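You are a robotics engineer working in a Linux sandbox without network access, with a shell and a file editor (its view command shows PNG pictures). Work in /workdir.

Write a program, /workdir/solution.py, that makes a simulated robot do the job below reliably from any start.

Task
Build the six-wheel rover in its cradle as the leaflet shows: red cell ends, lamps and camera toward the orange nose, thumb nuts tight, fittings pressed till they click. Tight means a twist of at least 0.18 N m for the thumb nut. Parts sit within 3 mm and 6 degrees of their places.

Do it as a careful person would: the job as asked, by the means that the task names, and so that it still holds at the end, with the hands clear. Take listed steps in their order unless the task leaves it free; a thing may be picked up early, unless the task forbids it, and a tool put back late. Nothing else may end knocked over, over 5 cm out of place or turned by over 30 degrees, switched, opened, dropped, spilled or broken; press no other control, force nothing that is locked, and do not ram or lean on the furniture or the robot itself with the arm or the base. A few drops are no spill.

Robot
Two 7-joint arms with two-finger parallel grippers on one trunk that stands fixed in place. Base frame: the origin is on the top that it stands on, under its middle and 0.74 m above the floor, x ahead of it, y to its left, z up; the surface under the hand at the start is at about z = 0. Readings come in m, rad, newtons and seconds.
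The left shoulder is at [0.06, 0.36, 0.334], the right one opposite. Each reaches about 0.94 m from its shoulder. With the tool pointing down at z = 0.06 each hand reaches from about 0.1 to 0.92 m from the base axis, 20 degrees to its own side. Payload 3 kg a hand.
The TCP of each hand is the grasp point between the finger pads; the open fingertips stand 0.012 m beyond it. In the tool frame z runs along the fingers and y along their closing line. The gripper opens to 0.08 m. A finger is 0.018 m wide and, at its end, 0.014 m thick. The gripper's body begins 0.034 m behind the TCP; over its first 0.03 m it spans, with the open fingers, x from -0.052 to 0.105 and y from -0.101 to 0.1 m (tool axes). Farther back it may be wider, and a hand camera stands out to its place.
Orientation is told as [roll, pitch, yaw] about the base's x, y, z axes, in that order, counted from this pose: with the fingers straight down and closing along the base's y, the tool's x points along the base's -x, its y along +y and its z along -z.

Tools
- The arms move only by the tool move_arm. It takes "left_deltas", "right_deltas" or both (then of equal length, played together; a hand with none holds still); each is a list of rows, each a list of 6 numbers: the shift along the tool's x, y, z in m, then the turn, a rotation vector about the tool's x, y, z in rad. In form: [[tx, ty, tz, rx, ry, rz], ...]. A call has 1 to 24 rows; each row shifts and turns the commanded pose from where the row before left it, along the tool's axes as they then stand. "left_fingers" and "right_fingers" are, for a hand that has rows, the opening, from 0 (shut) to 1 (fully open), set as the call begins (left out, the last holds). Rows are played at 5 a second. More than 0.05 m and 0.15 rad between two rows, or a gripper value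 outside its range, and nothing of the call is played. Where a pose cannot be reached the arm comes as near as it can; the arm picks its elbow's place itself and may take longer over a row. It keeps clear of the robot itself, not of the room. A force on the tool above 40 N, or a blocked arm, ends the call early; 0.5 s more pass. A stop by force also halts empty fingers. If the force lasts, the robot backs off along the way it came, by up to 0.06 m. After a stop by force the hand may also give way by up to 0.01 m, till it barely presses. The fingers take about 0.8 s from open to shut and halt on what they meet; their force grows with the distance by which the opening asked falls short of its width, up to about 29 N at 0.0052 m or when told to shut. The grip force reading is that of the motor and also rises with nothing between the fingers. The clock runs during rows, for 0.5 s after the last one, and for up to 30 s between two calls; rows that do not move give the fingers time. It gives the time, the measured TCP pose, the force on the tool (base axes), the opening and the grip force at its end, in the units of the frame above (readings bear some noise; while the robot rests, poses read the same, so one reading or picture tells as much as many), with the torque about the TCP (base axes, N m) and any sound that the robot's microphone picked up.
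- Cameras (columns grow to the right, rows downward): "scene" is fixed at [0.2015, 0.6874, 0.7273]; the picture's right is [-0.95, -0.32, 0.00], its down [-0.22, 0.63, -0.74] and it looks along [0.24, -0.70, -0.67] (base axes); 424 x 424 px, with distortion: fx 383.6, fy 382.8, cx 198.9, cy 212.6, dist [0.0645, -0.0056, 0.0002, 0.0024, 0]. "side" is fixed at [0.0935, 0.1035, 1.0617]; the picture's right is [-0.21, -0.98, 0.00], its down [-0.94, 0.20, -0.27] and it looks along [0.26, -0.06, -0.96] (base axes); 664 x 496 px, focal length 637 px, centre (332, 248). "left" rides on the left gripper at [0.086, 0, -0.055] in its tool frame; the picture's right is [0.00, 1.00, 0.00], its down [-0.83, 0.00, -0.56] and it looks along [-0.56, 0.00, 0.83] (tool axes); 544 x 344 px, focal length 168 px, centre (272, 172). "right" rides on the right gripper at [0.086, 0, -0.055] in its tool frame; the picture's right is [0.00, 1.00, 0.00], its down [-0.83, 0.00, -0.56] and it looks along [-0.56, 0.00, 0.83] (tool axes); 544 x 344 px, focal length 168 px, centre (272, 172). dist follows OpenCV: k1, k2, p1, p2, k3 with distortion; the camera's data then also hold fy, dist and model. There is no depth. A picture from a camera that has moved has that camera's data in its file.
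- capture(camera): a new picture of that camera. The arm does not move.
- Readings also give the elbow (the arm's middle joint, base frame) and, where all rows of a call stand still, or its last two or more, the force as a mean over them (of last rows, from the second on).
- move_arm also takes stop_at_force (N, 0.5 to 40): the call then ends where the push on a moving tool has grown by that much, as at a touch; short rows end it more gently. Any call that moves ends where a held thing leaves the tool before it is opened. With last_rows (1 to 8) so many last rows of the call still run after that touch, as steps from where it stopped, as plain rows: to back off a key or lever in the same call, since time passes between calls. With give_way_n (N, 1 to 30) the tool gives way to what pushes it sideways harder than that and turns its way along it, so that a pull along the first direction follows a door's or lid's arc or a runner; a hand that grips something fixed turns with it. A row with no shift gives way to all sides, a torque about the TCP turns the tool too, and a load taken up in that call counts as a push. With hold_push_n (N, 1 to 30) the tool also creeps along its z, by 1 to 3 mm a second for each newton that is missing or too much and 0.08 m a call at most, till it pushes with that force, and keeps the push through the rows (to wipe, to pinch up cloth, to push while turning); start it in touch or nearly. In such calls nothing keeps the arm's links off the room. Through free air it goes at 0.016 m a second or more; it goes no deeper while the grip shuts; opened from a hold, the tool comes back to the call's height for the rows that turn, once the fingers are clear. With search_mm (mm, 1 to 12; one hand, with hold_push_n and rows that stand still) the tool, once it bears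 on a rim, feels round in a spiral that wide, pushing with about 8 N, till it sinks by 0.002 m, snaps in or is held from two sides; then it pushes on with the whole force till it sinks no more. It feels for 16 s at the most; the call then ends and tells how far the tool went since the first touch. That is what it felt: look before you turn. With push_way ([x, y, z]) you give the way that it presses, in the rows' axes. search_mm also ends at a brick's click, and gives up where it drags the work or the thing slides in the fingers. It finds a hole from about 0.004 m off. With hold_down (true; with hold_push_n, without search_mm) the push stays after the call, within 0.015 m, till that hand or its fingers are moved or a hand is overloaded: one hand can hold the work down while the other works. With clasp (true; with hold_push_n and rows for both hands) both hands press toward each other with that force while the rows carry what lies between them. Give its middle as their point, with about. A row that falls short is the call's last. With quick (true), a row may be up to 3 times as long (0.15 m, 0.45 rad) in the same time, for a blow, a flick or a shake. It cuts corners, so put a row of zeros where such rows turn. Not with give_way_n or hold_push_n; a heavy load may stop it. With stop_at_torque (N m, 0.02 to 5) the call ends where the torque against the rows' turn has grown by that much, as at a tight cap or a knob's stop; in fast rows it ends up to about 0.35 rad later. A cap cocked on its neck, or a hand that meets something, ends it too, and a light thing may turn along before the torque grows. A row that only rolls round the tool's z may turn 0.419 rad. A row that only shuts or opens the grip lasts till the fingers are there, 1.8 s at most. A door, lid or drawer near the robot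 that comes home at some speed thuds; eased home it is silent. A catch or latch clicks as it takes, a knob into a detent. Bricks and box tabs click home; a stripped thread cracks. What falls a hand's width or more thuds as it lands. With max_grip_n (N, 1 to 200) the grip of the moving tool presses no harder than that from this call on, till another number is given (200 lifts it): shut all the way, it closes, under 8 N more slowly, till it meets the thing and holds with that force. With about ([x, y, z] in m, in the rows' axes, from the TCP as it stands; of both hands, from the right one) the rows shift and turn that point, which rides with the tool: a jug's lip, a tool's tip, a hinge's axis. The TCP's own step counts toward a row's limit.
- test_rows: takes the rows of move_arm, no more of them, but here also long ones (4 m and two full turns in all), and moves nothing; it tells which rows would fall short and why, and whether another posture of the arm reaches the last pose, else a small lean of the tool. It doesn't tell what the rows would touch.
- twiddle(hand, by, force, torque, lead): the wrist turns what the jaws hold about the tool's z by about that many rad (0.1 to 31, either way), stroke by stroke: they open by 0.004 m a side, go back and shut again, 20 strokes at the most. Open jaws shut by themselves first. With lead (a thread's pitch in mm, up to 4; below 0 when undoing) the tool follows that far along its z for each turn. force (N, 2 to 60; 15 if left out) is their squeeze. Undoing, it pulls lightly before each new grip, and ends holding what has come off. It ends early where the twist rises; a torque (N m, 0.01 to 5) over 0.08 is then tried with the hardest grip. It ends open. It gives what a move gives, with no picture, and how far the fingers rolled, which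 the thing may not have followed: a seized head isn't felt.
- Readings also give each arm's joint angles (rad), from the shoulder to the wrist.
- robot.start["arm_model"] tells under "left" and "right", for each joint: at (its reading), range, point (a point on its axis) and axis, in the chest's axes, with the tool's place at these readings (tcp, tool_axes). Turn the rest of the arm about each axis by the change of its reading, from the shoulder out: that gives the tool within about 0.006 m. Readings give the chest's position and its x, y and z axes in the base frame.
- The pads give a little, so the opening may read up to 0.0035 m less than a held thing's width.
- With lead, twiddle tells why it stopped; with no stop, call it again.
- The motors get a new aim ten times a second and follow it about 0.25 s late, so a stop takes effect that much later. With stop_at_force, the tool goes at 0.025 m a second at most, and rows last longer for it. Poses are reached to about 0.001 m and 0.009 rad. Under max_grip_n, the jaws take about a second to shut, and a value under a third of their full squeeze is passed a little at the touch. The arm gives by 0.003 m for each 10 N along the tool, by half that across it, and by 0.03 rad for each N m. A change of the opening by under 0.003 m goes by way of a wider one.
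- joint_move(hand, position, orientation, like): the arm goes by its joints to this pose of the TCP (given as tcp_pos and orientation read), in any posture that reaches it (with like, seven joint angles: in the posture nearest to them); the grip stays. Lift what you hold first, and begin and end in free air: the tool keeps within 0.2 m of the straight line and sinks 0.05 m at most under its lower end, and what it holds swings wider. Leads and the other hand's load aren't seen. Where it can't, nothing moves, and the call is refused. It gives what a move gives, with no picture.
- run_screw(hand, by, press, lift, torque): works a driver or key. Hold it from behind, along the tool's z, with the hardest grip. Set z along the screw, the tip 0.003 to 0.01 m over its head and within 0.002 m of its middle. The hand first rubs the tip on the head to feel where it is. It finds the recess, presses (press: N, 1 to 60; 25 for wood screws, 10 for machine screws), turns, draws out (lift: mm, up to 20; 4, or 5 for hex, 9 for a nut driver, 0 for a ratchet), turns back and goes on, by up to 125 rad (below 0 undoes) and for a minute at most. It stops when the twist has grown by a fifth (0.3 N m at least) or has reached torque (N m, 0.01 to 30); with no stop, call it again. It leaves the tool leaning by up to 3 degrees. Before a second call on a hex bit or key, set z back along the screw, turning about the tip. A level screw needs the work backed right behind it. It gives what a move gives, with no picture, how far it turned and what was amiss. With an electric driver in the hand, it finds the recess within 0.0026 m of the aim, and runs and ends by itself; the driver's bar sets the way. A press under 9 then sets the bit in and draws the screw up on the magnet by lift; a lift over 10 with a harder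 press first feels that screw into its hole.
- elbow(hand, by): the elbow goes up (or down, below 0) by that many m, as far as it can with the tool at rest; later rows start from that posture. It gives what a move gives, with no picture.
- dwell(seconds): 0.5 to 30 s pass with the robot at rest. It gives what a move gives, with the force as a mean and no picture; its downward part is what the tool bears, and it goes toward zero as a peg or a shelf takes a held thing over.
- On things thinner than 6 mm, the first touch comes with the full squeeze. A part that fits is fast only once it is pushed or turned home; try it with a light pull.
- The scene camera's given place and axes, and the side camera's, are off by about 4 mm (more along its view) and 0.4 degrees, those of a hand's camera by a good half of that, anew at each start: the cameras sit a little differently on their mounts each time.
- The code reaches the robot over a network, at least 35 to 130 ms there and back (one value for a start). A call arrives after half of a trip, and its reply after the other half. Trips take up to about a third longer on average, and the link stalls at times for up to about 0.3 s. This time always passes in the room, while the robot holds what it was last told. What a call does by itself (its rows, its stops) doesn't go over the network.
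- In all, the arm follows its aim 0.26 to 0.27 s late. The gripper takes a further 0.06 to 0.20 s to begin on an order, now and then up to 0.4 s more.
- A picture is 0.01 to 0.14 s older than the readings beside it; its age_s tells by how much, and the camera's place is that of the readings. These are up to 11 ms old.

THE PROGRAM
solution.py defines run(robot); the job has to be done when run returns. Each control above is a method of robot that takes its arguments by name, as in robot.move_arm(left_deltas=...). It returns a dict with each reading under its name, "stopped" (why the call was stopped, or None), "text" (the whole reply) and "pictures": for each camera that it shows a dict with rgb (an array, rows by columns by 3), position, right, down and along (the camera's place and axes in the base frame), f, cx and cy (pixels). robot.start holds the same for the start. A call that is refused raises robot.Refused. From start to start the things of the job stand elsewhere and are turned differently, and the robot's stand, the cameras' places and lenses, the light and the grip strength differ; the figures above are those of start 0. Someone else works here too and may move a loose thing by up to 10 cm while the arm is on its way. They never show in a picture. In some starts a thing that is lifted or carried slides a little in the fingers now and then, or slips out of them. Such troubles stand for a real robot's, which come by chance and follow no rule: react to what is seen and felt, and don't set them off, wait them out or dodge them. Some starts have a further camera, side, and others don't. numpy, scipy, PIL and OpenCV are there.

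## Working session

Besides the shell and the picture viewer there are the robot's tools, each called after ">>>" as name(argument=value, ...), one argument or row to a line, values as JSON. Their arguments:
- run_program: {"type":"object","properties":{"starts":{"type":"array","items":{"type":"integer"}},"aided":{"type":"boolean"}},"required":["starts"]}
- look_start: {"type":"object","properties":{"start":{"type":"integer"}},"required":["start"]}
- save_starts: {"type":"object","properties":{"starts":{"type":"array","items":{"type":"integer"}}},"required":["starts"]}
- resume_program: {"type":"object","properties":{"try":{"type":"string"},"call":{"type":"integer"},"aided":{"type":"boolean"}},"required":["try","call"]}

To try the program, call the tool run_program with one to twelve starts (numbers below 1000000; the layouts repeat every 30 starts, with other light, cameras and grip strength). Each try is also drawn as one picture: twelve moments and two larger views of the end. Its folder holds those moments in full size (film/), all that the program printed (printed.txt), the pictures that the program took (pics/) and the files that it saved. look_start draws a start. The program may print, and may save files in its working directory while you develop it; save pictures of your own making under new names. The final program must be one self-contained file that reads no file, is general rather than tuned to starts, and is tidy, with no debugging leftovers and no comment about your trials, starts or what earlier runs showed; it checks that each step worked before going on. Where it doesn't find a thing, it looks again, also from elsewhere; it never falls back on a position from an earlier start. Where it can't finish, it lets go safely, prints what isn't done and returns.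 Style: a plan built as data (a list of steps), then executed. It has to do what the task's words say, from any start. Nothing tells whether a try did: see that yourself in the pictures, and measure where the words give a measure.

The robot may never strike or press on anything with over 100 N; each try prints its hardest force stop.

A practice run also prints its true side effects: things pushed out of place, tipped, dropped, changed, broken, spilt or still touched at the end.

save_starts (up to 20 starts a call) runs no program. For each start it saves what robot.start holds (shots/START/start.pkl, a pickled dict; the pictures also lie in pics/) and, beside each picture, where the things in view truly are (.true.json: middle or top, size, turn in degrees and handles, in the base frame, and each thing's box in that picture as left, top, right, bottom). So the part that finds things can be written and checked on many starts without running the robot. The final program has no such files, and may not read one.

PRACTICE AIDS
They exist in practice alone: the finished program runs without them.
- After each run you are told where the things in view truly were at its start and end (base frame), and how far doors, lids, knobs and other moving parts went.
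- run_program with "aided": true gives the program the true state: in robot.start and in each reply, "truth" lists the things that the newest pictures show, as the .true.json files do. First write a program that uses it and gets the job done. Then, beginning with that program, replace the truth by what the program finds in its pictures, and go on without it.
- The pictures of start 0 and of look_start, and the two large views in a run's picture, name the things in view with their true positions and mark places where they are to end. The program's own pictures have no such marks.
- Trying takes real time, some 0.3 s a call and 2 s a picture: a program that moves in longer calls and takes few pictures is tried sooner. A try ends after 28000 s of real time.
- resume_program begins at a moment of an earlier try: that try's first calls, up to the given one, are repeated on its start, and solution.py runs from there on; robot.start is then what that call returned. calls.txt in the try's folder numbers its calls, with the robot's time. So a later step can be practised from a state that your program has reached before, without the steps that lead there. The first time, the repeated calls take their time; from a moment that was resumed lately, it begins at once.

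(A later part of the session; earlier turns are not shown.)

```bash
cd /workdir; ls; wc -l src/*.py dev/*.py; cat src/s1_geometry.py src/s2_models.py
```

```text
dev
pics
runs
shots
solution.py
src
start0
tools
v
   242 src/s1_geometry.py
   141 src/s2_models.py
   189 src/s3_vision.py
   147 src/s4_arm.py
    93 src/s5_room.py
   141 src/s6_motion.py
   132 src/s7_kinds.py
   200 src/s8_finding.py
    38 dev/ba.py
    35 dev/base.py
    17 dev/data.py
    26 dev/det.py
    85 dev/exp.py
    32 dev/fit_chassis.py
    51 dev/fit_parts.py
    42 dev/kin.py
   111 dev/mfit.py
    86 dev/off.py
    29 dev/rec.py
    13 dev/room.py
    24 dev/survey.py
    16 dev/t10.py
    23 dev/t11.py
     5 dev/t12.py
     9 dev/t13.py
    19 dev/t14.py
    23 dev/t15.py
    14 dev/t16.py
    11 dev/t17.py
    11 dev/t18.py
    12 dev/t19.py
    15 dev/t2.py
     5 dev/t20.py
    11 dev/t21.py
    11 dev/t22.py
     5 dev/t23.py
    26 dev/t24.py
    13 dev/t3.py
    20 dev/t4.py
    17 dev/t5.py
    23 dev/t6.py
    19 dev/t7.py
     4 dev/t8.py
    29 dev/t9.py
  2215 total
import functools
import itertools
from dataclasses import dataclass, field

import cv2
import numpy as np
from scipy import linalg, ndimage
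from scipy.spatial import cKDTree
from scipy.spatial.transform import Rotation

# ======================================================================================
# Geometry.  Lengths are in mm, angles in rad, poses are 4 x 4 matrices.
# ======================================================================================

X, Y, Z = np.eye(3)
DEG = np.pi / 180
TOOL_DOWN = np.diag([-1.0, 1.0, -1.0])


def unit(v):
    v = np.asarray(v, float)
    return v / np.maximum(np.linalg.norm(v, axis=-1, keepdims=True), 1e-12)


def rot(rotvec):
    return Rotation.from_rotvec(rotvec).as_matrix()


def rotvec(matrix):
    return Rotation.from_matrix(matrix).as_rotvec()


def pose(p=(0, 0, 0), r=np.eye(3)):
    p, r = np.asarray(p, float), np.asarray(r, float)
    out = np.zeros(np.broadcast_shapes(p.shape[:-1], r.shape[:-2]) + (4, 4))
    out[..., :3, :3], out[..., :3, 3], out[..., 3, 3] = r, p, 1
    return out


def inv(t):
    r = np.swapaxes(t[..., :3, :3], -1, -2)
    return pose(-(r @ t[..., :3, 3:])[..., 0], r)


def apply(t, points):
    return points @ np.swapaxes(t[..., :3, :3], -1, -2) + (t[:3, 3] if t.ndim == 2 else t[..., None, :3, 3])


def shifted(t, by):
    return pose(by) @ t


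def twist(x):
    """The small motion given by a shift x[:3] and a rotation vector x[3:]."""
    return pose(x[..., :3], rot(x[..., 3:]))


def untwist(t):
    return np.concatenate([t[..., :3, 3], rotvec(t[..., :3, :3])], -1)


def gap(a, b):
    """Distance and angle between two poses."""
    x = untwist(inv(a) @ b)
    return np.linalg.norm(x[..., :3], axis=-1), np.linalg.norm(x[..., 3:], axis=-1)


def between(a, b, fractions):
    """Poses on the straight way from a to b."""
    f = np.asarray(fractions, float)[:, None]
    turn = rotvec(a[:3, :3].T @ b[:3, :3])
    return pose(a[:3, 3] + f * (b[:3, 3] - a[:3, 3]), a[:3, :3] @ rot(f * turn))


def frame(z, y_hint):
    """Axes whose z is as given and whose y is as near to the hint as it can be."""
    z = unit(z)
    x = unit(np.cross(y_hint, z))
    return np.stack([x, np.cross(z, x), z], -1)


def sphere_points(n):
    k = np.arange(n) + 0.5
    z, a = 1 - 2 * k / n, k * np.pi * (3 - 5 ** 0.5)
    return np.stack([np.sqrt(1 - z * z) * np.cos(a), np.sqrt(1 - z * z) * np.sin(a), z], -1)


def ring(angles):
    return np.stack([np.cos(angles), np.sin(angles), np.zeros_like(angles)], -1)


@dataclass
class Solid:
    """A box (size: half edges) or a cone about its z (size: lower radius, upper radius, half length)."""
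    colour: str
    place: np.ndarray
    size: np.ndarray
    is_round: bool = False
    sharp: bool = True      # its outline is exact enough to measure by

    def planes(self):
        a, b, h = self.size
        if self.is_round:
            n = ring(np.arange(16) * np.pi / 8) + Z * (a - b) / (2 * h)
            d = np.r_[h, h, (a + b) / 2 / np.linalg.norm(n, axis=1)]
            n = np.r_[[Z, -Z], unit(n)]
        else:
            n, d = np.tile([Z, -Z, X, -X, Y, -Y], (3, 1)), np.tile([h, h, a, a, b, b], 3)
        n = n @ self.place[:3, :3].T
        return n, d + n @ self.place[:3, 3]

    def outline(self, eye, step):
        """Points and tangents on its edges, and on the contour seen from eye."""
        a, b, h = self.size
        lines, points, tangents = [], [], []
        if self.is_round:
            for r, z in ((a, -h), (b, h)):
                angles = np.linspace(0, 2 * np.pi, max(8, round(2 * np.pi * r / step)), endpoint=False)
                points.append(r * ring(angles) + z * Z)
                tangents.append(ring(angles + np.pi / 2))
            e = apply(inv(self.place), eye)
            cos = ((a + b) / 2 + (b - a) / (2 * h) * e[2]) / max(np.hypot(e[0], e[1]), 1e-6)
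            for u in ring(np.arctan2(e[1], e[0]) + np.array([-1, 1]) * np.arccos(np.clip(cos, -1, 1))):
                lines.append((a * u - h * Z, b * u + h * Z))
        else:
            corners = np.array(list(itertools.product((-a, a), (-b, b), (-h, h))))
            lines = [(corners[i], corners[i | bit]) for i in range(8) for bit in (1, 2, 4) if not i & bit]
        for p, q in lines:
            length = np.linalg.norm(q - p)
            n = int(np.clip(round(length / step), length > 1.3, 40))
            points.append(p + (np.arange(n)[:, None] + 0.5) / max(n, 1) * (q - p))
            tangents.append(np.tile(unit(q - p), (n, 1)))
        return apply(self.place, np.concatenate(points)), np.concatenate(tangents) @ self.place[:3, :3].T

    def surface(self, step):
        """Points on its faces with their normals and areas."""
        a, b, h = self.size
        out = []

        def cells(half):
            n = max(1, round(2 * half / step))
            return (np.arange(n) + 0.5) / n * 2 * half - half

        if self.is_round:
            slant = np.hypot(h, (a - b) / 2)
            for f in cells(slant) / slant:
                r = (a + b) / 2 + (b - a) / 2 * f
                n = max(6, round(2 * np.pi * r / step))
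                u = ring(np.arange(n) * 2 * np.pi / n + 7 * f)
                out.append((r * u + f * h * Z, unit(u + Z * (a - b) / (2 * h)),
                            np.full(n, 4 * np.pi * r * slant / n / len(cells(slant)))))
            for r, side in ((a, -1), (b, 1)):
                n = max(1, round(np.pi * r * r / step ** 2))
                k = np.arange(n)
                disc = ring(k * 2.39996) * (r * np.sqrt((k + 0.5 * (n > 1)) / n))[:, None]
                out.append((disc + side * h * Z, np.tile(side * Z, (n, 1)), np.full(n, np.pi * r * r / n)))
        else:
            for axis, side in itertools.product(range(3), (-1, 1)):
                spans = [[side * s] if i == axis else cells(s) for i, s in enumerate(self.size)]
                grid = np.array(list(itertools.product(*spans)))
                area = 4 * np.prod(self.size) / self.size[axis] / len(grid)
                out.append((grid, np.tile(side * np.eye(3)[axis], (len(grid), 1)), np.full(len(grid), area)))
        p, n, area = (np.concatenate(column) for column in zip(*out))
        return apply(self.place, p), n @ self.place[:3, :3].T, area


def box(colour, xs, ys, zs, sharp=True):
    """A box between the given bounds; a single number stands for minus to plus that much."""
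    bounds = np.array([np.sort(b) if np.ndim(b) else (-b, b) for b in (xs, ys, zs)], float)
    return Solid(colour, pose(bounds.mean(1)), np.diff(bounds)[:, 0] / 2, False, sharp)


def rod(colour, radius, span, at=(0, 0), axis=2, sharp=True):
    """A cylinder, or with two radii a cone, along an axis; at gives its two other coordinates."""
    axes = np.roll(np.eye(3), 2 - axis, axis=1)
    size = np.r_[np.broadcast_to(radius, 2), (span[1] - span[0]) / 2]
    return Solid(colour, pose(np.insert(np.array(at, float), axis, np.mean(span)), axes), size, True, sharp)


def moved(solids, t):
    return [Solid(s.colour, t @ s.place, s.size, s.is_round, s.sharp) for s in solids]


class Shape:
    """A rigid thing made of solids."""

    def __init__(self, solids):
        self.solids = solids
        self.normals, self.offsets = (np.array(c, np.float32) for c in zip(*(s.planes() for s in solids)))
        self.centres = np.array([s.place[:3, 3] for s in solids])
        self.radii = np.array([np.hypot(max(s.size[:2]), s.size[2]) * 1.03 if s.is_round
                               else np.linalg.norm(s.size) for s in solids])
        signs = np.array(list(itertools.product((-1, 1), repeat=3)))
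        halves = [np.r_[[max(s.size[:2]) * 1.03] * 2, s.size[2]] if s.is_round else s.size for s in solids]
        self.corners = np.array([apply(s.place, signs * half) for s, half in zip(solids, halves)])
        self.cache = {}

    def cast(self, origins, rays):
        """First hit of each unit ray: its distance (inf if none), the solid (-1) and the normal there."""
        origins = np.broadcast_to(origins, rays.shape)
        along = rays @ self.centres.T - (origins * rays).sum(1)[:, None]
        apart = ((origins ** 2).sum(1)[:, None] - 2 * origins @ self.centres.T + (self.centres ** 2).sum(1))
        ray, solid = np.nonzero((apart - along ** 2 < self.radii ** 2) & (along > -self.radii))
        normals = self.normals[solid]
        slope = np.einsum('nkj,nj->nk', normals, rays[ray].astype(np.float32))
        room = self.offsets[solid] - np.einsum('nkj,nj->nk', normals, origins[ray].astype(np.float32))
        t = room / np.where(np.abs(slope) < 1e-7, np.float32(1e-7), slope)
        entering = slope <= -1e-7
        entries = np.where(entering, t, -np.inf)
        face, entry = entries.argmax(1), entries.max(1)
        hit = np.nonzero((entry > 0) & (entry < np.where(entering, np.inf, t).min(1)))[0]
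        hit = hit[np.argsort(-entry[hit])]
        depth, index, normal = np.full(len(rays), np.inf), np.full(len(rays), -1), np.zeros(rays.shape)
        depth[ray[hit]], index[ray[hit]], normal[ray[hit]] = entry[hit], solid[hit], normals[hit, face[hit]]
        return depth, index, normal

    def depth_inside(self, points):
        """How deep each point lies in the shape; below 0 outside."""
        return np.max([(d - points @ n.T).min(1) for n, d in zip(self.normals, self.offsets)], 0)

    def outline(self, eye, step):
        parts = [(*s.outline(eye, step), i) for i, s in enumerate(self.solids) if s.sharp]
        return (np.concatenate([p for p, _, _ in parts]), np.concatenate([t for _, t, _ in parts]),
                np.concatenate([np.full(len(p), i) for p, _, i in parts]))

    def surface(self, step):
        """Outer surface samples: points, normals, areas and the solids they lie on."""
        if ('surface', step) not in self.cache:
            parts = [s.surface(step) for s in self.solids]
            owner = np.concatenate([np.full(len(p[0]), i) for i, p in enumerate(parts)])
            p, n, area = (np.concatenate(column) for column in zip(*parts))
            outer = self.depth_inside(p + 0.05 * n) < 0
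            self.cache['surface', step] = p[outer], n[outer], area[outer], owner[outer]
        return self.cache['surface', step]

    def cloud(self, step):
        """Points that cover its faces and edges, for keeping clear of it."""
        if ('cloud', step) not in self.cache:
            edges = np.concatenate([s.outline(1e3 * X, step)[0] for s in self.solids])
            points = np.r_[edges[self.depth_inside(edges) < 0.2], self.surface(step * 1.5)[0]]
            self.cache['cloud', step] = points
        return self.cache['cloud', step]
from s1_geometry import *  # SECTION

# ======================================================================================
# What the things look like.  The world frame is the cradle's: origin on the table under
# the middle of the chassis, x toward the nose, z up.  A part's own frame has its origin
# in the middle of its foot and, once the part is built in, its x toward the nose.
# ======================================================================================

MAT_TOP, PLATE_TOP, BLOCK_TOP, DECK_FOOT, DECK_TOP = 10.0, 36.0, 48.0, 63.0, 67.0
WALL, SHELF_FRONT, SHELF_FOOT, SHELF_TOP = 438.0, 357.0, 360.0, 490.0
BOTH = (1, -1)


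def pegs(colour, spots, z):
    return [s for at in spots for s in (rod(colour, 2.45, (z, z + 7), at), rod(colour, (2.45, 1.5), (z + 7, z + 9), at))]


def holes(spots, z=0.0, radius=3.0):
    return [rod('black', radius, (z - 0.08, z + 0.08), at) for at in spots]


def chassis_solids():
    z = PLATE_TOP
    solids = [box('teal', 104.7, 49.9, (z - 5.5, z))]
    for side, colour in ((1, 'blue'), (-1, 'yellow')):
        solids += pegs(colour, [(x + 9 * e, 36 * side) for x in (-70, 0, 70) for e in BOTH], z)
    for e, colour in ((1, 'orange'), (-1, 'teal')):
        solids += [box(colour, (104.7 * e, 139.8 * e), 24.8, (z - 5.5, BLOCK_TOP)),
                   rod('teal', 7, (z, DECK_FOOT), (96 * e, 0)),
                   rod('steel', 3, (DECK_FOOT, z + 41), (96 * e, 0)),
                   rod('steel', (3, 2), (z + 41, z + 44), (96 * e, 0), sharp=False)]
        solids += pegs(colour, [(128 * e, 14), (128 * e, -14)], BLOCK_TOP)
        solids += [box('teal', (92.2 * e, 99.8 * e), (34.2 * f, 41.8 * f), (z, DECK_FOOT)) for f in BOTH]
        for x in (18 * e, 62 * e):
            solids += [box('black', (x - 2.5, x + 2.5), 12.2, (z, z + 4), sharp=False)]
            solids += [box('black', (x - 2.5, x + 2.5), (9.5 * f, 12.2 * f), (z, z + 8.3)) for f in BOTH]
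    for x, colour in ((74.3, 'red'), (-5.6, 'red'), (5.6, 'steel'), (-74.3, 'steel')):
        solids += [box(colour, (x - 0.6, x + 0.6), 6, (z, z + 15), sharp=False)]
    return solids


def cradle_solids():
    solids = [box('wood', 139.8, 47.9, (MAT_TOP, PLATE_TOP - 5.5))]
    return solids + [box('wood', (32.1 * e, 37.9 * e), (50.6 * f, 56.4 * f), (MAT_TOP, PLATE_TOP))
                     for e in BOTH for f in BOTH]


def ground_solids():
    return [box('table', 645, (-500, WALL), (-30, 0), sharp=False),
            box('mat', 379.5, (-124.6, 189), (0, MAT_TOP), sharp=False)]


def furniture_solids():
    """The rails and pins on the mat, the leaflet behind it, the bin and the cloth at its ends."""
    solids = [box('wood', (175.2 * e, 374.8 * e), (-37.8, -12.2), (MAT_TOP, 26.5)) for e in BOTH]
    solids += moved([box('paper', 210, (0, 297), (-3, 0))], pose((0, 208.8, 7.6), rot(60 * DEG * X)))
    solids += [box('bin', (-642, -402), (-115, 195), (0, 91), sharp=False),
               box('cloth', (450, 630), (-35, 210), (0, 20), sharp=False)]
    return solids


def robot_solids(shoulders):
    """The feet of the arms and the pole between them, in the robot's base frame."""
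    solids = [rod('robot', 50, (0, 700), sharp=False)]
    for x, y, z in shoulders:
        solids += [box('robot', (x - 154, x + 30), (y - 95, y + 95), (0, 60), sharp=False),
                   rod('robot', 74, (0, 140), (x, y), sharp=False), rod('robot', 62, (140, z + 60), (x, y), sharp=False)]
    return solids


def wheel_solids(colour):
    return [box(colour, 16.8, 12.8, (0, 23.8)), box('white', 9, 7.1, (23.8, 23.9)),
            rod('black', 28.4, (17, 35), (0, 11.3), 1), rod('mint', 17.8, (35, 36.3), (0, 11.3), 1),
            rod('black', 4, (12.8, 17), (0, 11.3), 1, sharp=False)] + holes([(9, 0), (-9, 0)])


def cell_solids():
    return [rod('green', 9, (-32, 20), (0, 9), 0), rod('red', 8.9, (20, 32), (0, 9), 0)]


def bumper_solids():
    return [box('black', 8.8, 27.8, (0, 15.8)), box('red', 6, 25, (15.8, 16))]


def lamp_solids():
    return ([box('cream', 8.85, 27.85, (0, 17.7))] + holes([(0, 14), (0, -14)])
            + [s for y in (-17, 0, 17) for s in (rod('steel', 3.5, (8.85, 11.2), (y, 9.7), 0, sharp=False),
                                                 rod('yellow', 4.7, (11.2, 12.9), (y, 9.7), 0))])


def deck_solids():
    return ([box('cream', 112, 47, (0, 4)), box('orange', 29.6, 11.7, (4, 25.7)),
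             rod('cream', 14.4, (4, 11.2), (60, -27)), rod('cream', 12.2, (11.2, 11.25), (60, -27))]
            + holes([(96, 0), (-96, 0)], 4, 3.4) + pegs('orange', [(14, 0), (-14, 0)], 25.7)
            + pegs('cream', [(56, 28), (68, 28), (-63.5, 27), (-64, -30)], 4))


def nut_solids():
    return [rod('orange', 12.1, (0, 13.8))] + holes([(0, 0)], 13.8) + holes([(0, 0)])


def canister_solids():
    return [rod('steel', 11.6, (0, 26)), rod('red', 12.3, (26, 32.5))]


def panel_solids():
    return [box('black', 22.7, 11.5, (0, 10.5)), box('white', 37.6, 27.7, (10.5, 17.5)), box('navy', 35, 25.2, (17.5, 17.6))]


def mast_solids():
    return ([box('cream', 11.9, 8.9, (0, 11)), box('cream', 5.7, 5.7, (11, 78)), box('cream', 10.9, 7.9, (78, 81))]
            + pegs('cream', [(6, 0), (-6, 0)], 81) + holes([(6, 0), (-6, 0)]))


def whip_solids():
    return [rod('black', 9, (0, 17.5)), rod('black', 2, (17.5, 70)), rod('red', 3.4, (70, 77), sharp=False)]


def dish_solids():
    return [rod('white', 9.8, (0, 20)), rod('white', 4.5, (20, 25), sharp=False),
            rod('white', (9, 21), (25, 33), sharp=False), rod('white', 21.2, (33, 35.3)),
            rod('white', 1.5, (35.3, 43), sharp=False), rod('white', 3, (43, 45), sharp=False)] + holes([(0, 0)])


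def camera_solids():
    return ([box('teal', 11.9, 20.9, (0, 21.6))] + holes([(6, 0), (-6, 0)])
            + [s for f in BOTH for s in (rod('cream', 7.2, (11.9, 16), (10.5 * f, 12), 0),
                                         rod('black', 4.8, (16, 16.1), (10.5 * f, 12), 0))])


def finger_solids(opening):
    """Both fingers in the tool frame."""
    h = opening / 2
    return [box('hand', half, (h * e, (h + thick) * e), zs) for e in BOTH
            for half, thick, zs in ((9, 14.5, (-5, 12)), (9.5, 21, (-16, -5)), (10.5, 26.5, (-36, -16)))]


def palm_solids():
    """The gripper's body with the camera, in the tool frame."""
    return [box('hand', 21, 101, (-50, -34)), box('hand', 32, 103, (-110, -50)), box('hand', (-52, -30), 17, (-90, -42)),
            box('hand', (68, 105), 18, (-78, -38)), box('hand', (30, 90), 15, (-110, -58))]
```

```bash
cd /workdir; cat src/s3_vision.py src/s4_arm.py
```

```text
from s2_models import *  # SECTION

# ======================================================================================
# Pictures: drawing what is expected in them, and measuring a thing's pose by its edges.
# ======================================================================================


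@dataclass(eq=False)
class Body:
    """A shape at a place in the world."""
    shape: Shape
    place: np.ndarray


def camera_pose(picture):
    axes = np.stack([picture['right'], picture['down'], picture['along']], 1)
    return pose(1000 * np.array(picture['position']), rot(rotvec(axes)))


class View:
    """One picture of a hand's camera."""

    def __init__(self, hand, picture):
        self.hand, self.opening = hand, hand.opening
        self.rgb = np.ascontiguousarray(picture['rgb'])
        self.height, self.width = self.rgb.shape[:2]
        self.focal, self.centre = picture['f'], np.array([picture['cx'], picture['cy']]) - 0.5
        self.reported = shifted(camera_pose(picture), -hand.camera_bias)
        self.free, self.misfits = self.clear_of_gripper(), None

    @property
    def camera(self):
        return self.hand.base @ self.reported @ self.hand.mount_error

    @property
    def tool(self):
        return self.hand.base @ self.reported @ inv(self.hand.mount)

    def clear_of_gripper(self):
        gripper = Shape(finger_solids(self.opening) + palm_solids()[:2])
        _, index = self.draw([Body(gripper, self.tool)])
        free = cv2.erode((index < 0).astype(np.uint8), np.ones((7, 7), np.uint8), borderValue=0)
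        return free > 0

    def pixels(self, points):
        """Pixels and depths of points given in the camera's frame."""
        depth = np.maximum(points[..., 2], 1e-3)
        return points[..., :2] / depth[..., None] * self.focal + self.centre, depth

    def project(self, points):
        return self.pixels(apply(inv(self.camera), points))

    def rays(self, pixels):
        return unit(np.c_[(pixels - self.centre) / self.focal, np.ones(len(pixels))])

    def read(self, image, pixels):
        """The image's values at the pixels; those outside it read its border."""
        u, v = np.moveaxis(np.rint(pixels).clip(0, [self.width - 1, self.height - 1]).astype(np.intp), -1, 0)
        return image[v, u]

    def draw(self, bodies):
        """Inverse depth and the number of the nearest solid (-1: none) at every pixel."""
        nearness = np.zeros((self.height, self.width), np.float32)
        index = np.full(nearness.shape, -1, np.int16)
        xs = ((np.arange(self.width) - self.centre[0]) / self.focal).astype(np.float32)
        ys = ((np.arange(self.height) - self.centre[1]) / self.focal).astype(np.float32)[:, None]
        numbers = itertools.count()
        for body in bodies:
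            shape, eye = body.shape, inv(body.place) @ self.camera
            corners, depths = self.pixels(apply(inv(eye), shape.corners))
            boxes = np.c_[corners.min(1), corners.max(1) + 2].clip(0, [self.width, self.height] * 2).astype(int)
            boxes[depths.min(1) < 1] = 0, 0, self.width, self.height
            room = shape.offsets - shape.normals @ eye[:3, 3]
            slopes = (shape.normals @ eye[:3, :3] / np.where(room == 0, 1e-6, room)[..., None]).astype(np.float32)
            for solid, (u0, v0, u1, v1), planes, sides, depth, number in zip(shape.solids, boxes, slopes, room, depths, numbers):
                if u0 >= u1 or v0 >= v1 or depth.max() < 1 or sides.min() >= 0:
                    continue
                entry, leave = np.inf, np.float32(0)
                for (a, b, c), side in zip(planes[:None if solid.is_round else 6], sides):
                    w = a * xs[u0:u1] + (b * ys[v0:v1] + c)
                    entry, leave = (np.minimum(entry, w), leave) if side < 0 else (entry, np.maximum(leave, w))
                hit = (entry > leave) & (entry > nearness[v0:v1, u0:u1])
                nearness[v0:v1, u0:u1][hit], index[v0:v1, u0:u1][hit] = entry[hit], number
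        return nearness, index

    def edges_of(self, body, cover, spacing):
        """The body's edges that should show: points, tangents (in its frame) and weights.

        cover is the inverse depth of whatever else may stand in front of it."""
        shape, eye = body.shape, inv(body.place) @ self.camera
        origin = eye[:3, 3]
        step = spacing * np.linalg.norm(origin - shape.centres, axis=1).clip(60).mean() / self.focal
        points, tangents, owner = shape.outline(origin, step)
        pixels, depth = self.pixels(apply(inv(eye), points))
        keep = np.nonzero((depth > 20) & self.read(self.free, pixels) & (self.read(cover, pixels) * (depth - 4) < 1))[0]
        away = points[keep] - origin
        keep = keep[shape.cast(origin, unit(away))[0] > np.linalg.norm(away, axis=1) - 0.8]
        points, tangents, owner, pixels = points[keep], tangents[keep], owner[keep], pixels[keep]
        across = self.across(inv(eye), points, tangents)
        sides = [shape.cast(origin, self.rays(pixels + s * across) @ eye[:3, :3].T)[1:] for s in (-2.5, -1.2, 1.2, 2.5)]
        colours = np.array([s.colour for s in shape.solids] + ['none'])
        far_a, near_a, near_b, far_b = (colours[solid] for solid, _ in sides)
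        crease = (sides[1][1] * sides[2][1]).sum(1) < 0.5
        keep = (((sides[1][0] == owner) | (sides[2][0] == owner)) & ((near_a != near_b) | crease)
                & (far_a == near_a) & (far_b == near_b))
        return points[keep], tangents[keep], np.where(near_a != near_b, 1.0, 0.5)[keep]

    def across(self, to_camera, points, tangents):
        along = unit(self.pixels(apply(to_camera, points + 0.1 * tangents))[0] - self.pixels(apply(to_camera, points))[0])
        return np.c_[-along[:, 1], along[:, 0]]

    def edge_rows(self, to_camera, edges, reach):
        """For each edge point: how it moves with the camera's seat (6) and with the thing (6), how far off
        the picture's edge lies, how clear that is, and its weight."""
        points, tangents, weights = edges
        seen = apply(to_camera, points)
        (pixels, depth), across = self.pixels(seen), self.across(to_camera, points, tangents)
        slope = np.c_[across, -(across * seen[:, :2]).sum(1) / depth] * (self.focal / depth)[:, None]
        own = slope @ to_camera[:3, :3]
        miss, clear = self.nearest_edge(pixels, across, reach)
        return np.c_[-slope, np.cross(slope, seen), own, np.cross(points, own), miss, clear, weights]

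    def nearest_edge(self, pixels, across, reach):
        """How far across from each pixel the picture has an edge, and how clear that edge is (0 to 1)."""
        steps = np.arange(-reach - 1.5, reach + 1.6, 0.5)
        grid = pixels[:, None] + steps[:, None] * across[:, None]
        profile = 0
        for aside in (-0.8, 0, 0.8):
            at = (grid + aside * np.c_[across[:, 1], -across[:, 0]][:, None]).astype(np.float32)
            profile = profile + cv2.remap(self.rgb, at[..., 0], at[..., 1], cv2.INTER_CUBIC) / 3
        profile = profile.clip(1, 255)
        level = profile.mean((1, 2), keepdims=True)
        light = level * (profile / level) ** 2.2 / 2.2
        slope, steps = np.linalg.norm(light[:, 4:] - light[:, :-4], axis=2), steps[2:-2]
        peak = (slope[:, 1:-1] > slope[:, 2:]) & (slope[:, 1:-1] >= slope[:, :-2])
        merit = peak * slope[:, 1:-1] ** 0.7 * np.exp(-0.5 * (steps[1:-1] / (0.6 * reach)) ** 2)
        row, best = np.arange(len(pixels)), merit.argmax(1) + 1
        a, b, c = (slope[row, best + k] for k in (-1, 0, 1))
        return (steps[best] + 0.25 * (a - c) / np.minimum(a - 2 * b + c, -1e-6),
                (merit.max(1) > 0) * np.clip((b - 4) / 20, 0, 1))


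def stiffness(shift, turn):
    """The weight of a belief that a pose is right within so many mm and degrees."""
    return np.diag(1 / np.r_[np.broadcast_to(shift, 3), np.broadcast_to(turn, 3) * DEG] ** 2)


def stiffness_at(pivot, shift, turn):
    """The same for a belief about a frame that is fixed to the thing at the pivot."""
    r, p = pivot[:3, :3].T, pivot[:3, 3]
    to_pivot = np.block([[r, -r @ np.cross(np.eye(3), p)], [np.zeros((3, 3)), r]])
    return to_pivot.T @ stiffness(shift, turn) @ to_pivot


def robust_step(rows, prior, drift, reach):
    """The correction that fits most of the measured edges, and the share of them that it fits."""
    jacobian, (miss, clear, weights) = rows[:, :-3], rows[:, -3:].T
    step = np.zeros(len(prior))
    for width in (0.8, 0.6, 0.4, 0.3, 0.3):
        w = clear * weights / (1 + ((miss - jacobian @ step) / (width * reach)) ** 2) ** 2
        step = np.linalg.solve(jacobian.T @ (jacobian * w[:, None]) + prior, jacobian.T @ (w * miss) - prior @ drift)
    return step, np.average((np.abs(miss - jacobian @ step) < 0.7) * np.minimum(1, 4 * clear), weights=weights)


def fit_edges(body, views, covers, belief, reaches=(4, 3, 2, 1.5), spacing=2.0):
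    """The body's place that best matches the pictures' edges, and the share of its edges that were found."""
    place, support, edges, drawn_at = body.place, 0.0, None, None
    for reach in reaches:
        if drawn_at is None or np.any(np.array(gap(drawn_at, place)) > (2, 0.06)):
            edges, drawn_at = [v.edges_of(Body(body.shape, place), c, spacing) for v, c in zip(views, covers)], place
        rows = [v.edge_rows(inv(v.camera) @ place, e, reach)[:, 6:] for v, e in zip(views, edges) if len(e[0])]
        if not rows:
            break
        step, support = robust_step(np.concatenate(rows), belief, untwist(inv(body.place) @ place), reach)
        place = place @ twist(step)
    return place, support


def calibrate(hand, views, shape):
    """Corrects the seat of the hand's camera, and the hand's idea of the world, from pictures of the shape
    that stands at the world's origin.  Returns the share of edges that were found."""
    prior = linalg.block_diag(stiffness(5, 0.4), stiffness((20, 20, 0.001), (0.001, 0.001, 5)))
    for k, reach in enumerate((8, 8, 6, 6, 4, 4, 3, 3, 2, 2, 1.5, 1.5)):
        if k % 4 == 0:
            edges = [v.edges_of(Body(shape, pose()), np.zeros(v.free.shape), 3) for v in views]
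        rows = [v.edge_rows(inv(v.camera), e, reach) for v, e in zip(views, edges) if len(e[0])]
        step, support = robust_step(np.concatenate(rows), prior, np.r_[untwist(hand.mount_error), np.zeros(6)], reach)
        hand.mount_error, hand.base = hand.mount_error @ twist(step[:6]), inv(twist(step[6:])) @ hand.base
    return support
from s3_vision import *  # SECTION

# ======================================================================================
# The arms.
# ======================================================================================

ROW_SHIFT, ROW_TURN, ROWS_PER_CALL = 48.0, 0.145, 24
FULL_OPENING, WRIST_BEHIND = 80.0, 207.0
CAMERA_SEAT = 85.65, 0.0, -54.5
FINGER_POINTS = Shape(finger_solids(0)[:3]).cloud(3.5)
FINGER_POINTS, FINGER_SIDES = (np.r_[FINGER_POINTS, FINGER_POINTS * [1, -1, 1]], np.repeat([Y, -Y], len(FINGER_POINTS), 0))
PALM_POINTS = Shape(palm_solids()).cloud(8)
PALM_POINTS = PALM_POINTS[(PALM_POINTS[:, 2] > -85) | (np.abs(PALM_POINTS[:, 1]) > 95)]


def finger_points(inner, outer):
    """Points on all that the fingers sweep between two openings (numbers, or one pair for each pose)."""
    inner, outer = (np.asarray(opening, float)[..., None] for opening in (inner, outer))
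    return FINGER_POINTS + np.where(np.abs(FINGER_POINTS[:, 1]) < 0.5, inner, outer)[..., None] / 2 * FINGER_SIDES


class Trouble(Exception):
    """A step did not go as it should."""


class Arm:
    """Kinematics of one arm in the robot's base frame, for many postures at once."""

    def __init__(self, model, chest):
        self.at = np.array(model['at'])
        self.low, self.high = np.array(model['range']).T
        self.points, self.axes = apply(chest, 1000 * np.array(model['point'])), unit(model['axis']) @ chest[:3, :3].T
        self.tool = chest @ pose(1000 * np.array(model['tcp']), rot(rotvec(np.array(model['tool_axes']).T)))
        self.cross = np.array([np.cross(np.eye(3), a) for a in self.axes])

    def forward(self, joints):
        """A point on each joint's axis, the axes, and the tool's pose."""
        turn = (joints - self.at)[..., None, None]
        turns = np.eye(3) + np.sin(turn) * self.cross + (1 - np.cos(turn)) * (self.cross @ self.cross)
        r, t, points, axes = np.tile(np.eye(3), (len(joints), 1, 1)), 0, [], []
        for j in range(7):
            points.append(r @ self.points[j] + t)
            axes.append(r @ self.axes[j])
            r = r @ turns[:, j]
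            t = points[-1] - r @ self.points[j]
        return np.stack(points, 1), np.stack(axes, 1), pose(t, r) @ self.tool

    def natural(self, tools):
        """Elbow-up postures to begin the search for these poses with."""
        wrist = tools[:, :3, 3] - WRIST_BEHIND * tools[:, :3, 2] - self.points[0]
        bearing = np.arctan2(wrist[:, 1], wrist[:, 0])
        upright = rot(np.cross(tools[:, :3, 2], -Z) / np.sinc(np.arccos(-tools[:, 2, 2].clip(-0.99, 1)) / np.pi)[:, None]) @ tools[:, :3, :3]
        side, middle = self.axes[0, 2], (self.low[6] + self.high[6]) / 2
        joints = np.tile([0, -0.2, 0, 2.1, 0, 1.2, 0], (len(tools), 1))
        joints[:, 0] = side * bearing
        roll = side * (bearing - np.arctan2(-upright[:, 0, 1], upright[:, 1, 1]))
        joints[:, 6] = (roll - middle + np.pi) % (2 * np.pi) - np.pi + middle
        return joints.clip(self.low + 0.2, self.high - 0.2)

    def inverse(self, tools, joints=None, rounds=36):
        """Joint angles for the poses, and which of them are reached."""
        joints = self.natural(tools) if joints is None else np.array(np.broadcast_to(joints, (len(tools), 7)))
        low, high = self.low + 0.05, self.high - 0.05
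        for k in range(rounds):
            points, axes, now = self.forward(joints)
            miss = np.c_[(tools - now)[:, :3, 3] / 1000, 0.3 * rotvec(tools[:, :3, :3] @ now[:, :3, :3].transpose(0, 2, 1))]
            jacobian = np.concatenate([np.cross(axes, now[:, None, :3, 3] - points) / 1000, 0.3 * axes], 2).transpose(0, 2, 1)
            room = np.minimum(joints - low, high - joints)
            ease = (0.1 * np.sign(low + high - 2 * joints) * (1 - room / 0.3).clip(0, 1)
                    - joints * [0, 0, 0.15, 0, 0.045, 0, 0]) * (k < rounds - 8)
            free = jacobian * (room / 0.15).clip(0.02, 1)[:, None]
            push = np.linalg.solve(free @ jacobian.transpose(0, 2, 1) + 2e-4 * np.eye(6), miss[..., None] - jacobian @ ease[..., None])
            step = ease + (free.transpose(0, 2, 1) @ push)[..., 0]
            joints = (joints + step * np.minimum(1, 0.4 / np.abs(step).max(1).clip(1e-9))[:, None]).clip(low, high)
        return joints, np.linalg.norm(miss, axis=1) < 1e-3

    def room(self, joints):
        """How far the nearest joint is from the end of its range."""
        return np.minimum(joints - self.low, self.high - joints).min(-1)


class Hand:
    """One gripper with its arm and camera, moved in world coordinates."""

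    def __init__(self, robot, name):
        start = robot.start
        self.robot, self.name = robot, name
        chest = pose(1000 * np.array(start['chest position']), np.array(start['chest axes']).T)
        self.arm = Arm(start['arm_model'][name], chest)
        self.base = pose()          # the robot's base frame in the world, as this arm reads it
        self.mount_error = pose()   # how the camera sits, against how it is said to
        self.load = self.held = None    # the part in the fingers, and its pose in the tool frame
        self.note(start)
        camera = camera_pose(start['pictures'][name])
        self.mount = pose(CAMERA_SEAT, (inv(self.reported) @ camera)[:3, :3])
        self.camera_bias = (camera - self.reported @ self.mount)[:3, 3]

    def note(self, reply):
        def reading(key):
            return np.array(reply[f'{self.name}_{key}'], float)

        self.reported = pose(1000 * reading('tcp_pos'), Rotation.from_euler('xyz', reading('orientation')).as_matrix() @ TOOL_DOWN)
        self.joints, self.opening = reading('joint angles'), 1000 * reading('opening')
        self.force = self.base[:3, :3] @ reading('ft_force')
        self.torque = self.base[:3, :3] @ reading('wrist_torque')
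        self.stopped, self.text = reply.get('stopped'), reply['text']

    @property
    def pose(self):
        return self.base @ self.reported

    def points(self):
        """Points on the hand and on what it holds, in the tool frame."""
        load = [apply(self.held, self.load.shape.cloud(5))] if self.load else []
        return np.concatenate([finger_points(self.opening, self.opening), PALM_POINTS] + load)

    def look(self):
        return View(self, self.robot.capture(camera=self.name)['pictures'][self.name])

    def reach(self, tools, joints=None):
        return self.arm.inverse(inv(self.base) @ tools, joints)

    def rows(self, waypoints, step=ROW_SHIFT):
        poses = [self.pose]
        for goal in waypoints:
            shift, turn = gap(poses[-1], goal)
            n = int(np.ceil(max(shift / step, turn / ROW_TURN, 1e-6)))
            poses += list(between(poses[-1], goal, np.arange(1, n + 1) / n))
        poses = np.array(poses)
        return (untwist(inv(poses[:-1]) @ poses[1:]) / [1000, 1000, 1000, 1, 1, 1]).tolist() if len(poses) > 1 else []

    def move(self, waypoints=(), opening=None, still=0, step=ROW_SHIFT, **options):
        """Goes through the poses, then stands for so many rows.  Returns whether nothing stopped it."""
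        rows = self.rows(waypoints, step) + [[0.0] * 6] * still
        if opening is not None:
            options[f'{self.name}_fingers'] = float(np.clip(opening / FULL_OPENING, 0, 1))
        for k in range(0, len(rows), ROWS_PER_CALL):
            self.note(self.robot.move_arm(**{f'{self.name}_deltas': rows[k:k + ROWS_PER_CALL]}, **options))
            if self.stopped:
                return False
        return True

    def swing(self, joints):
        """Goes by the joints; for free air only."""
        goal = self.arm.forward(joints[None])[2][0]
        self.note(self.robot.joint_move(hand=self.name, position=(goal[:3, 3] / 1000).tolist(), like=joints.tolist(),
                                        orientation=Rotation.from_matrix(goal[:3, :3] @ TOOL_DOWN).as_euler('xyz').tolist()))
```

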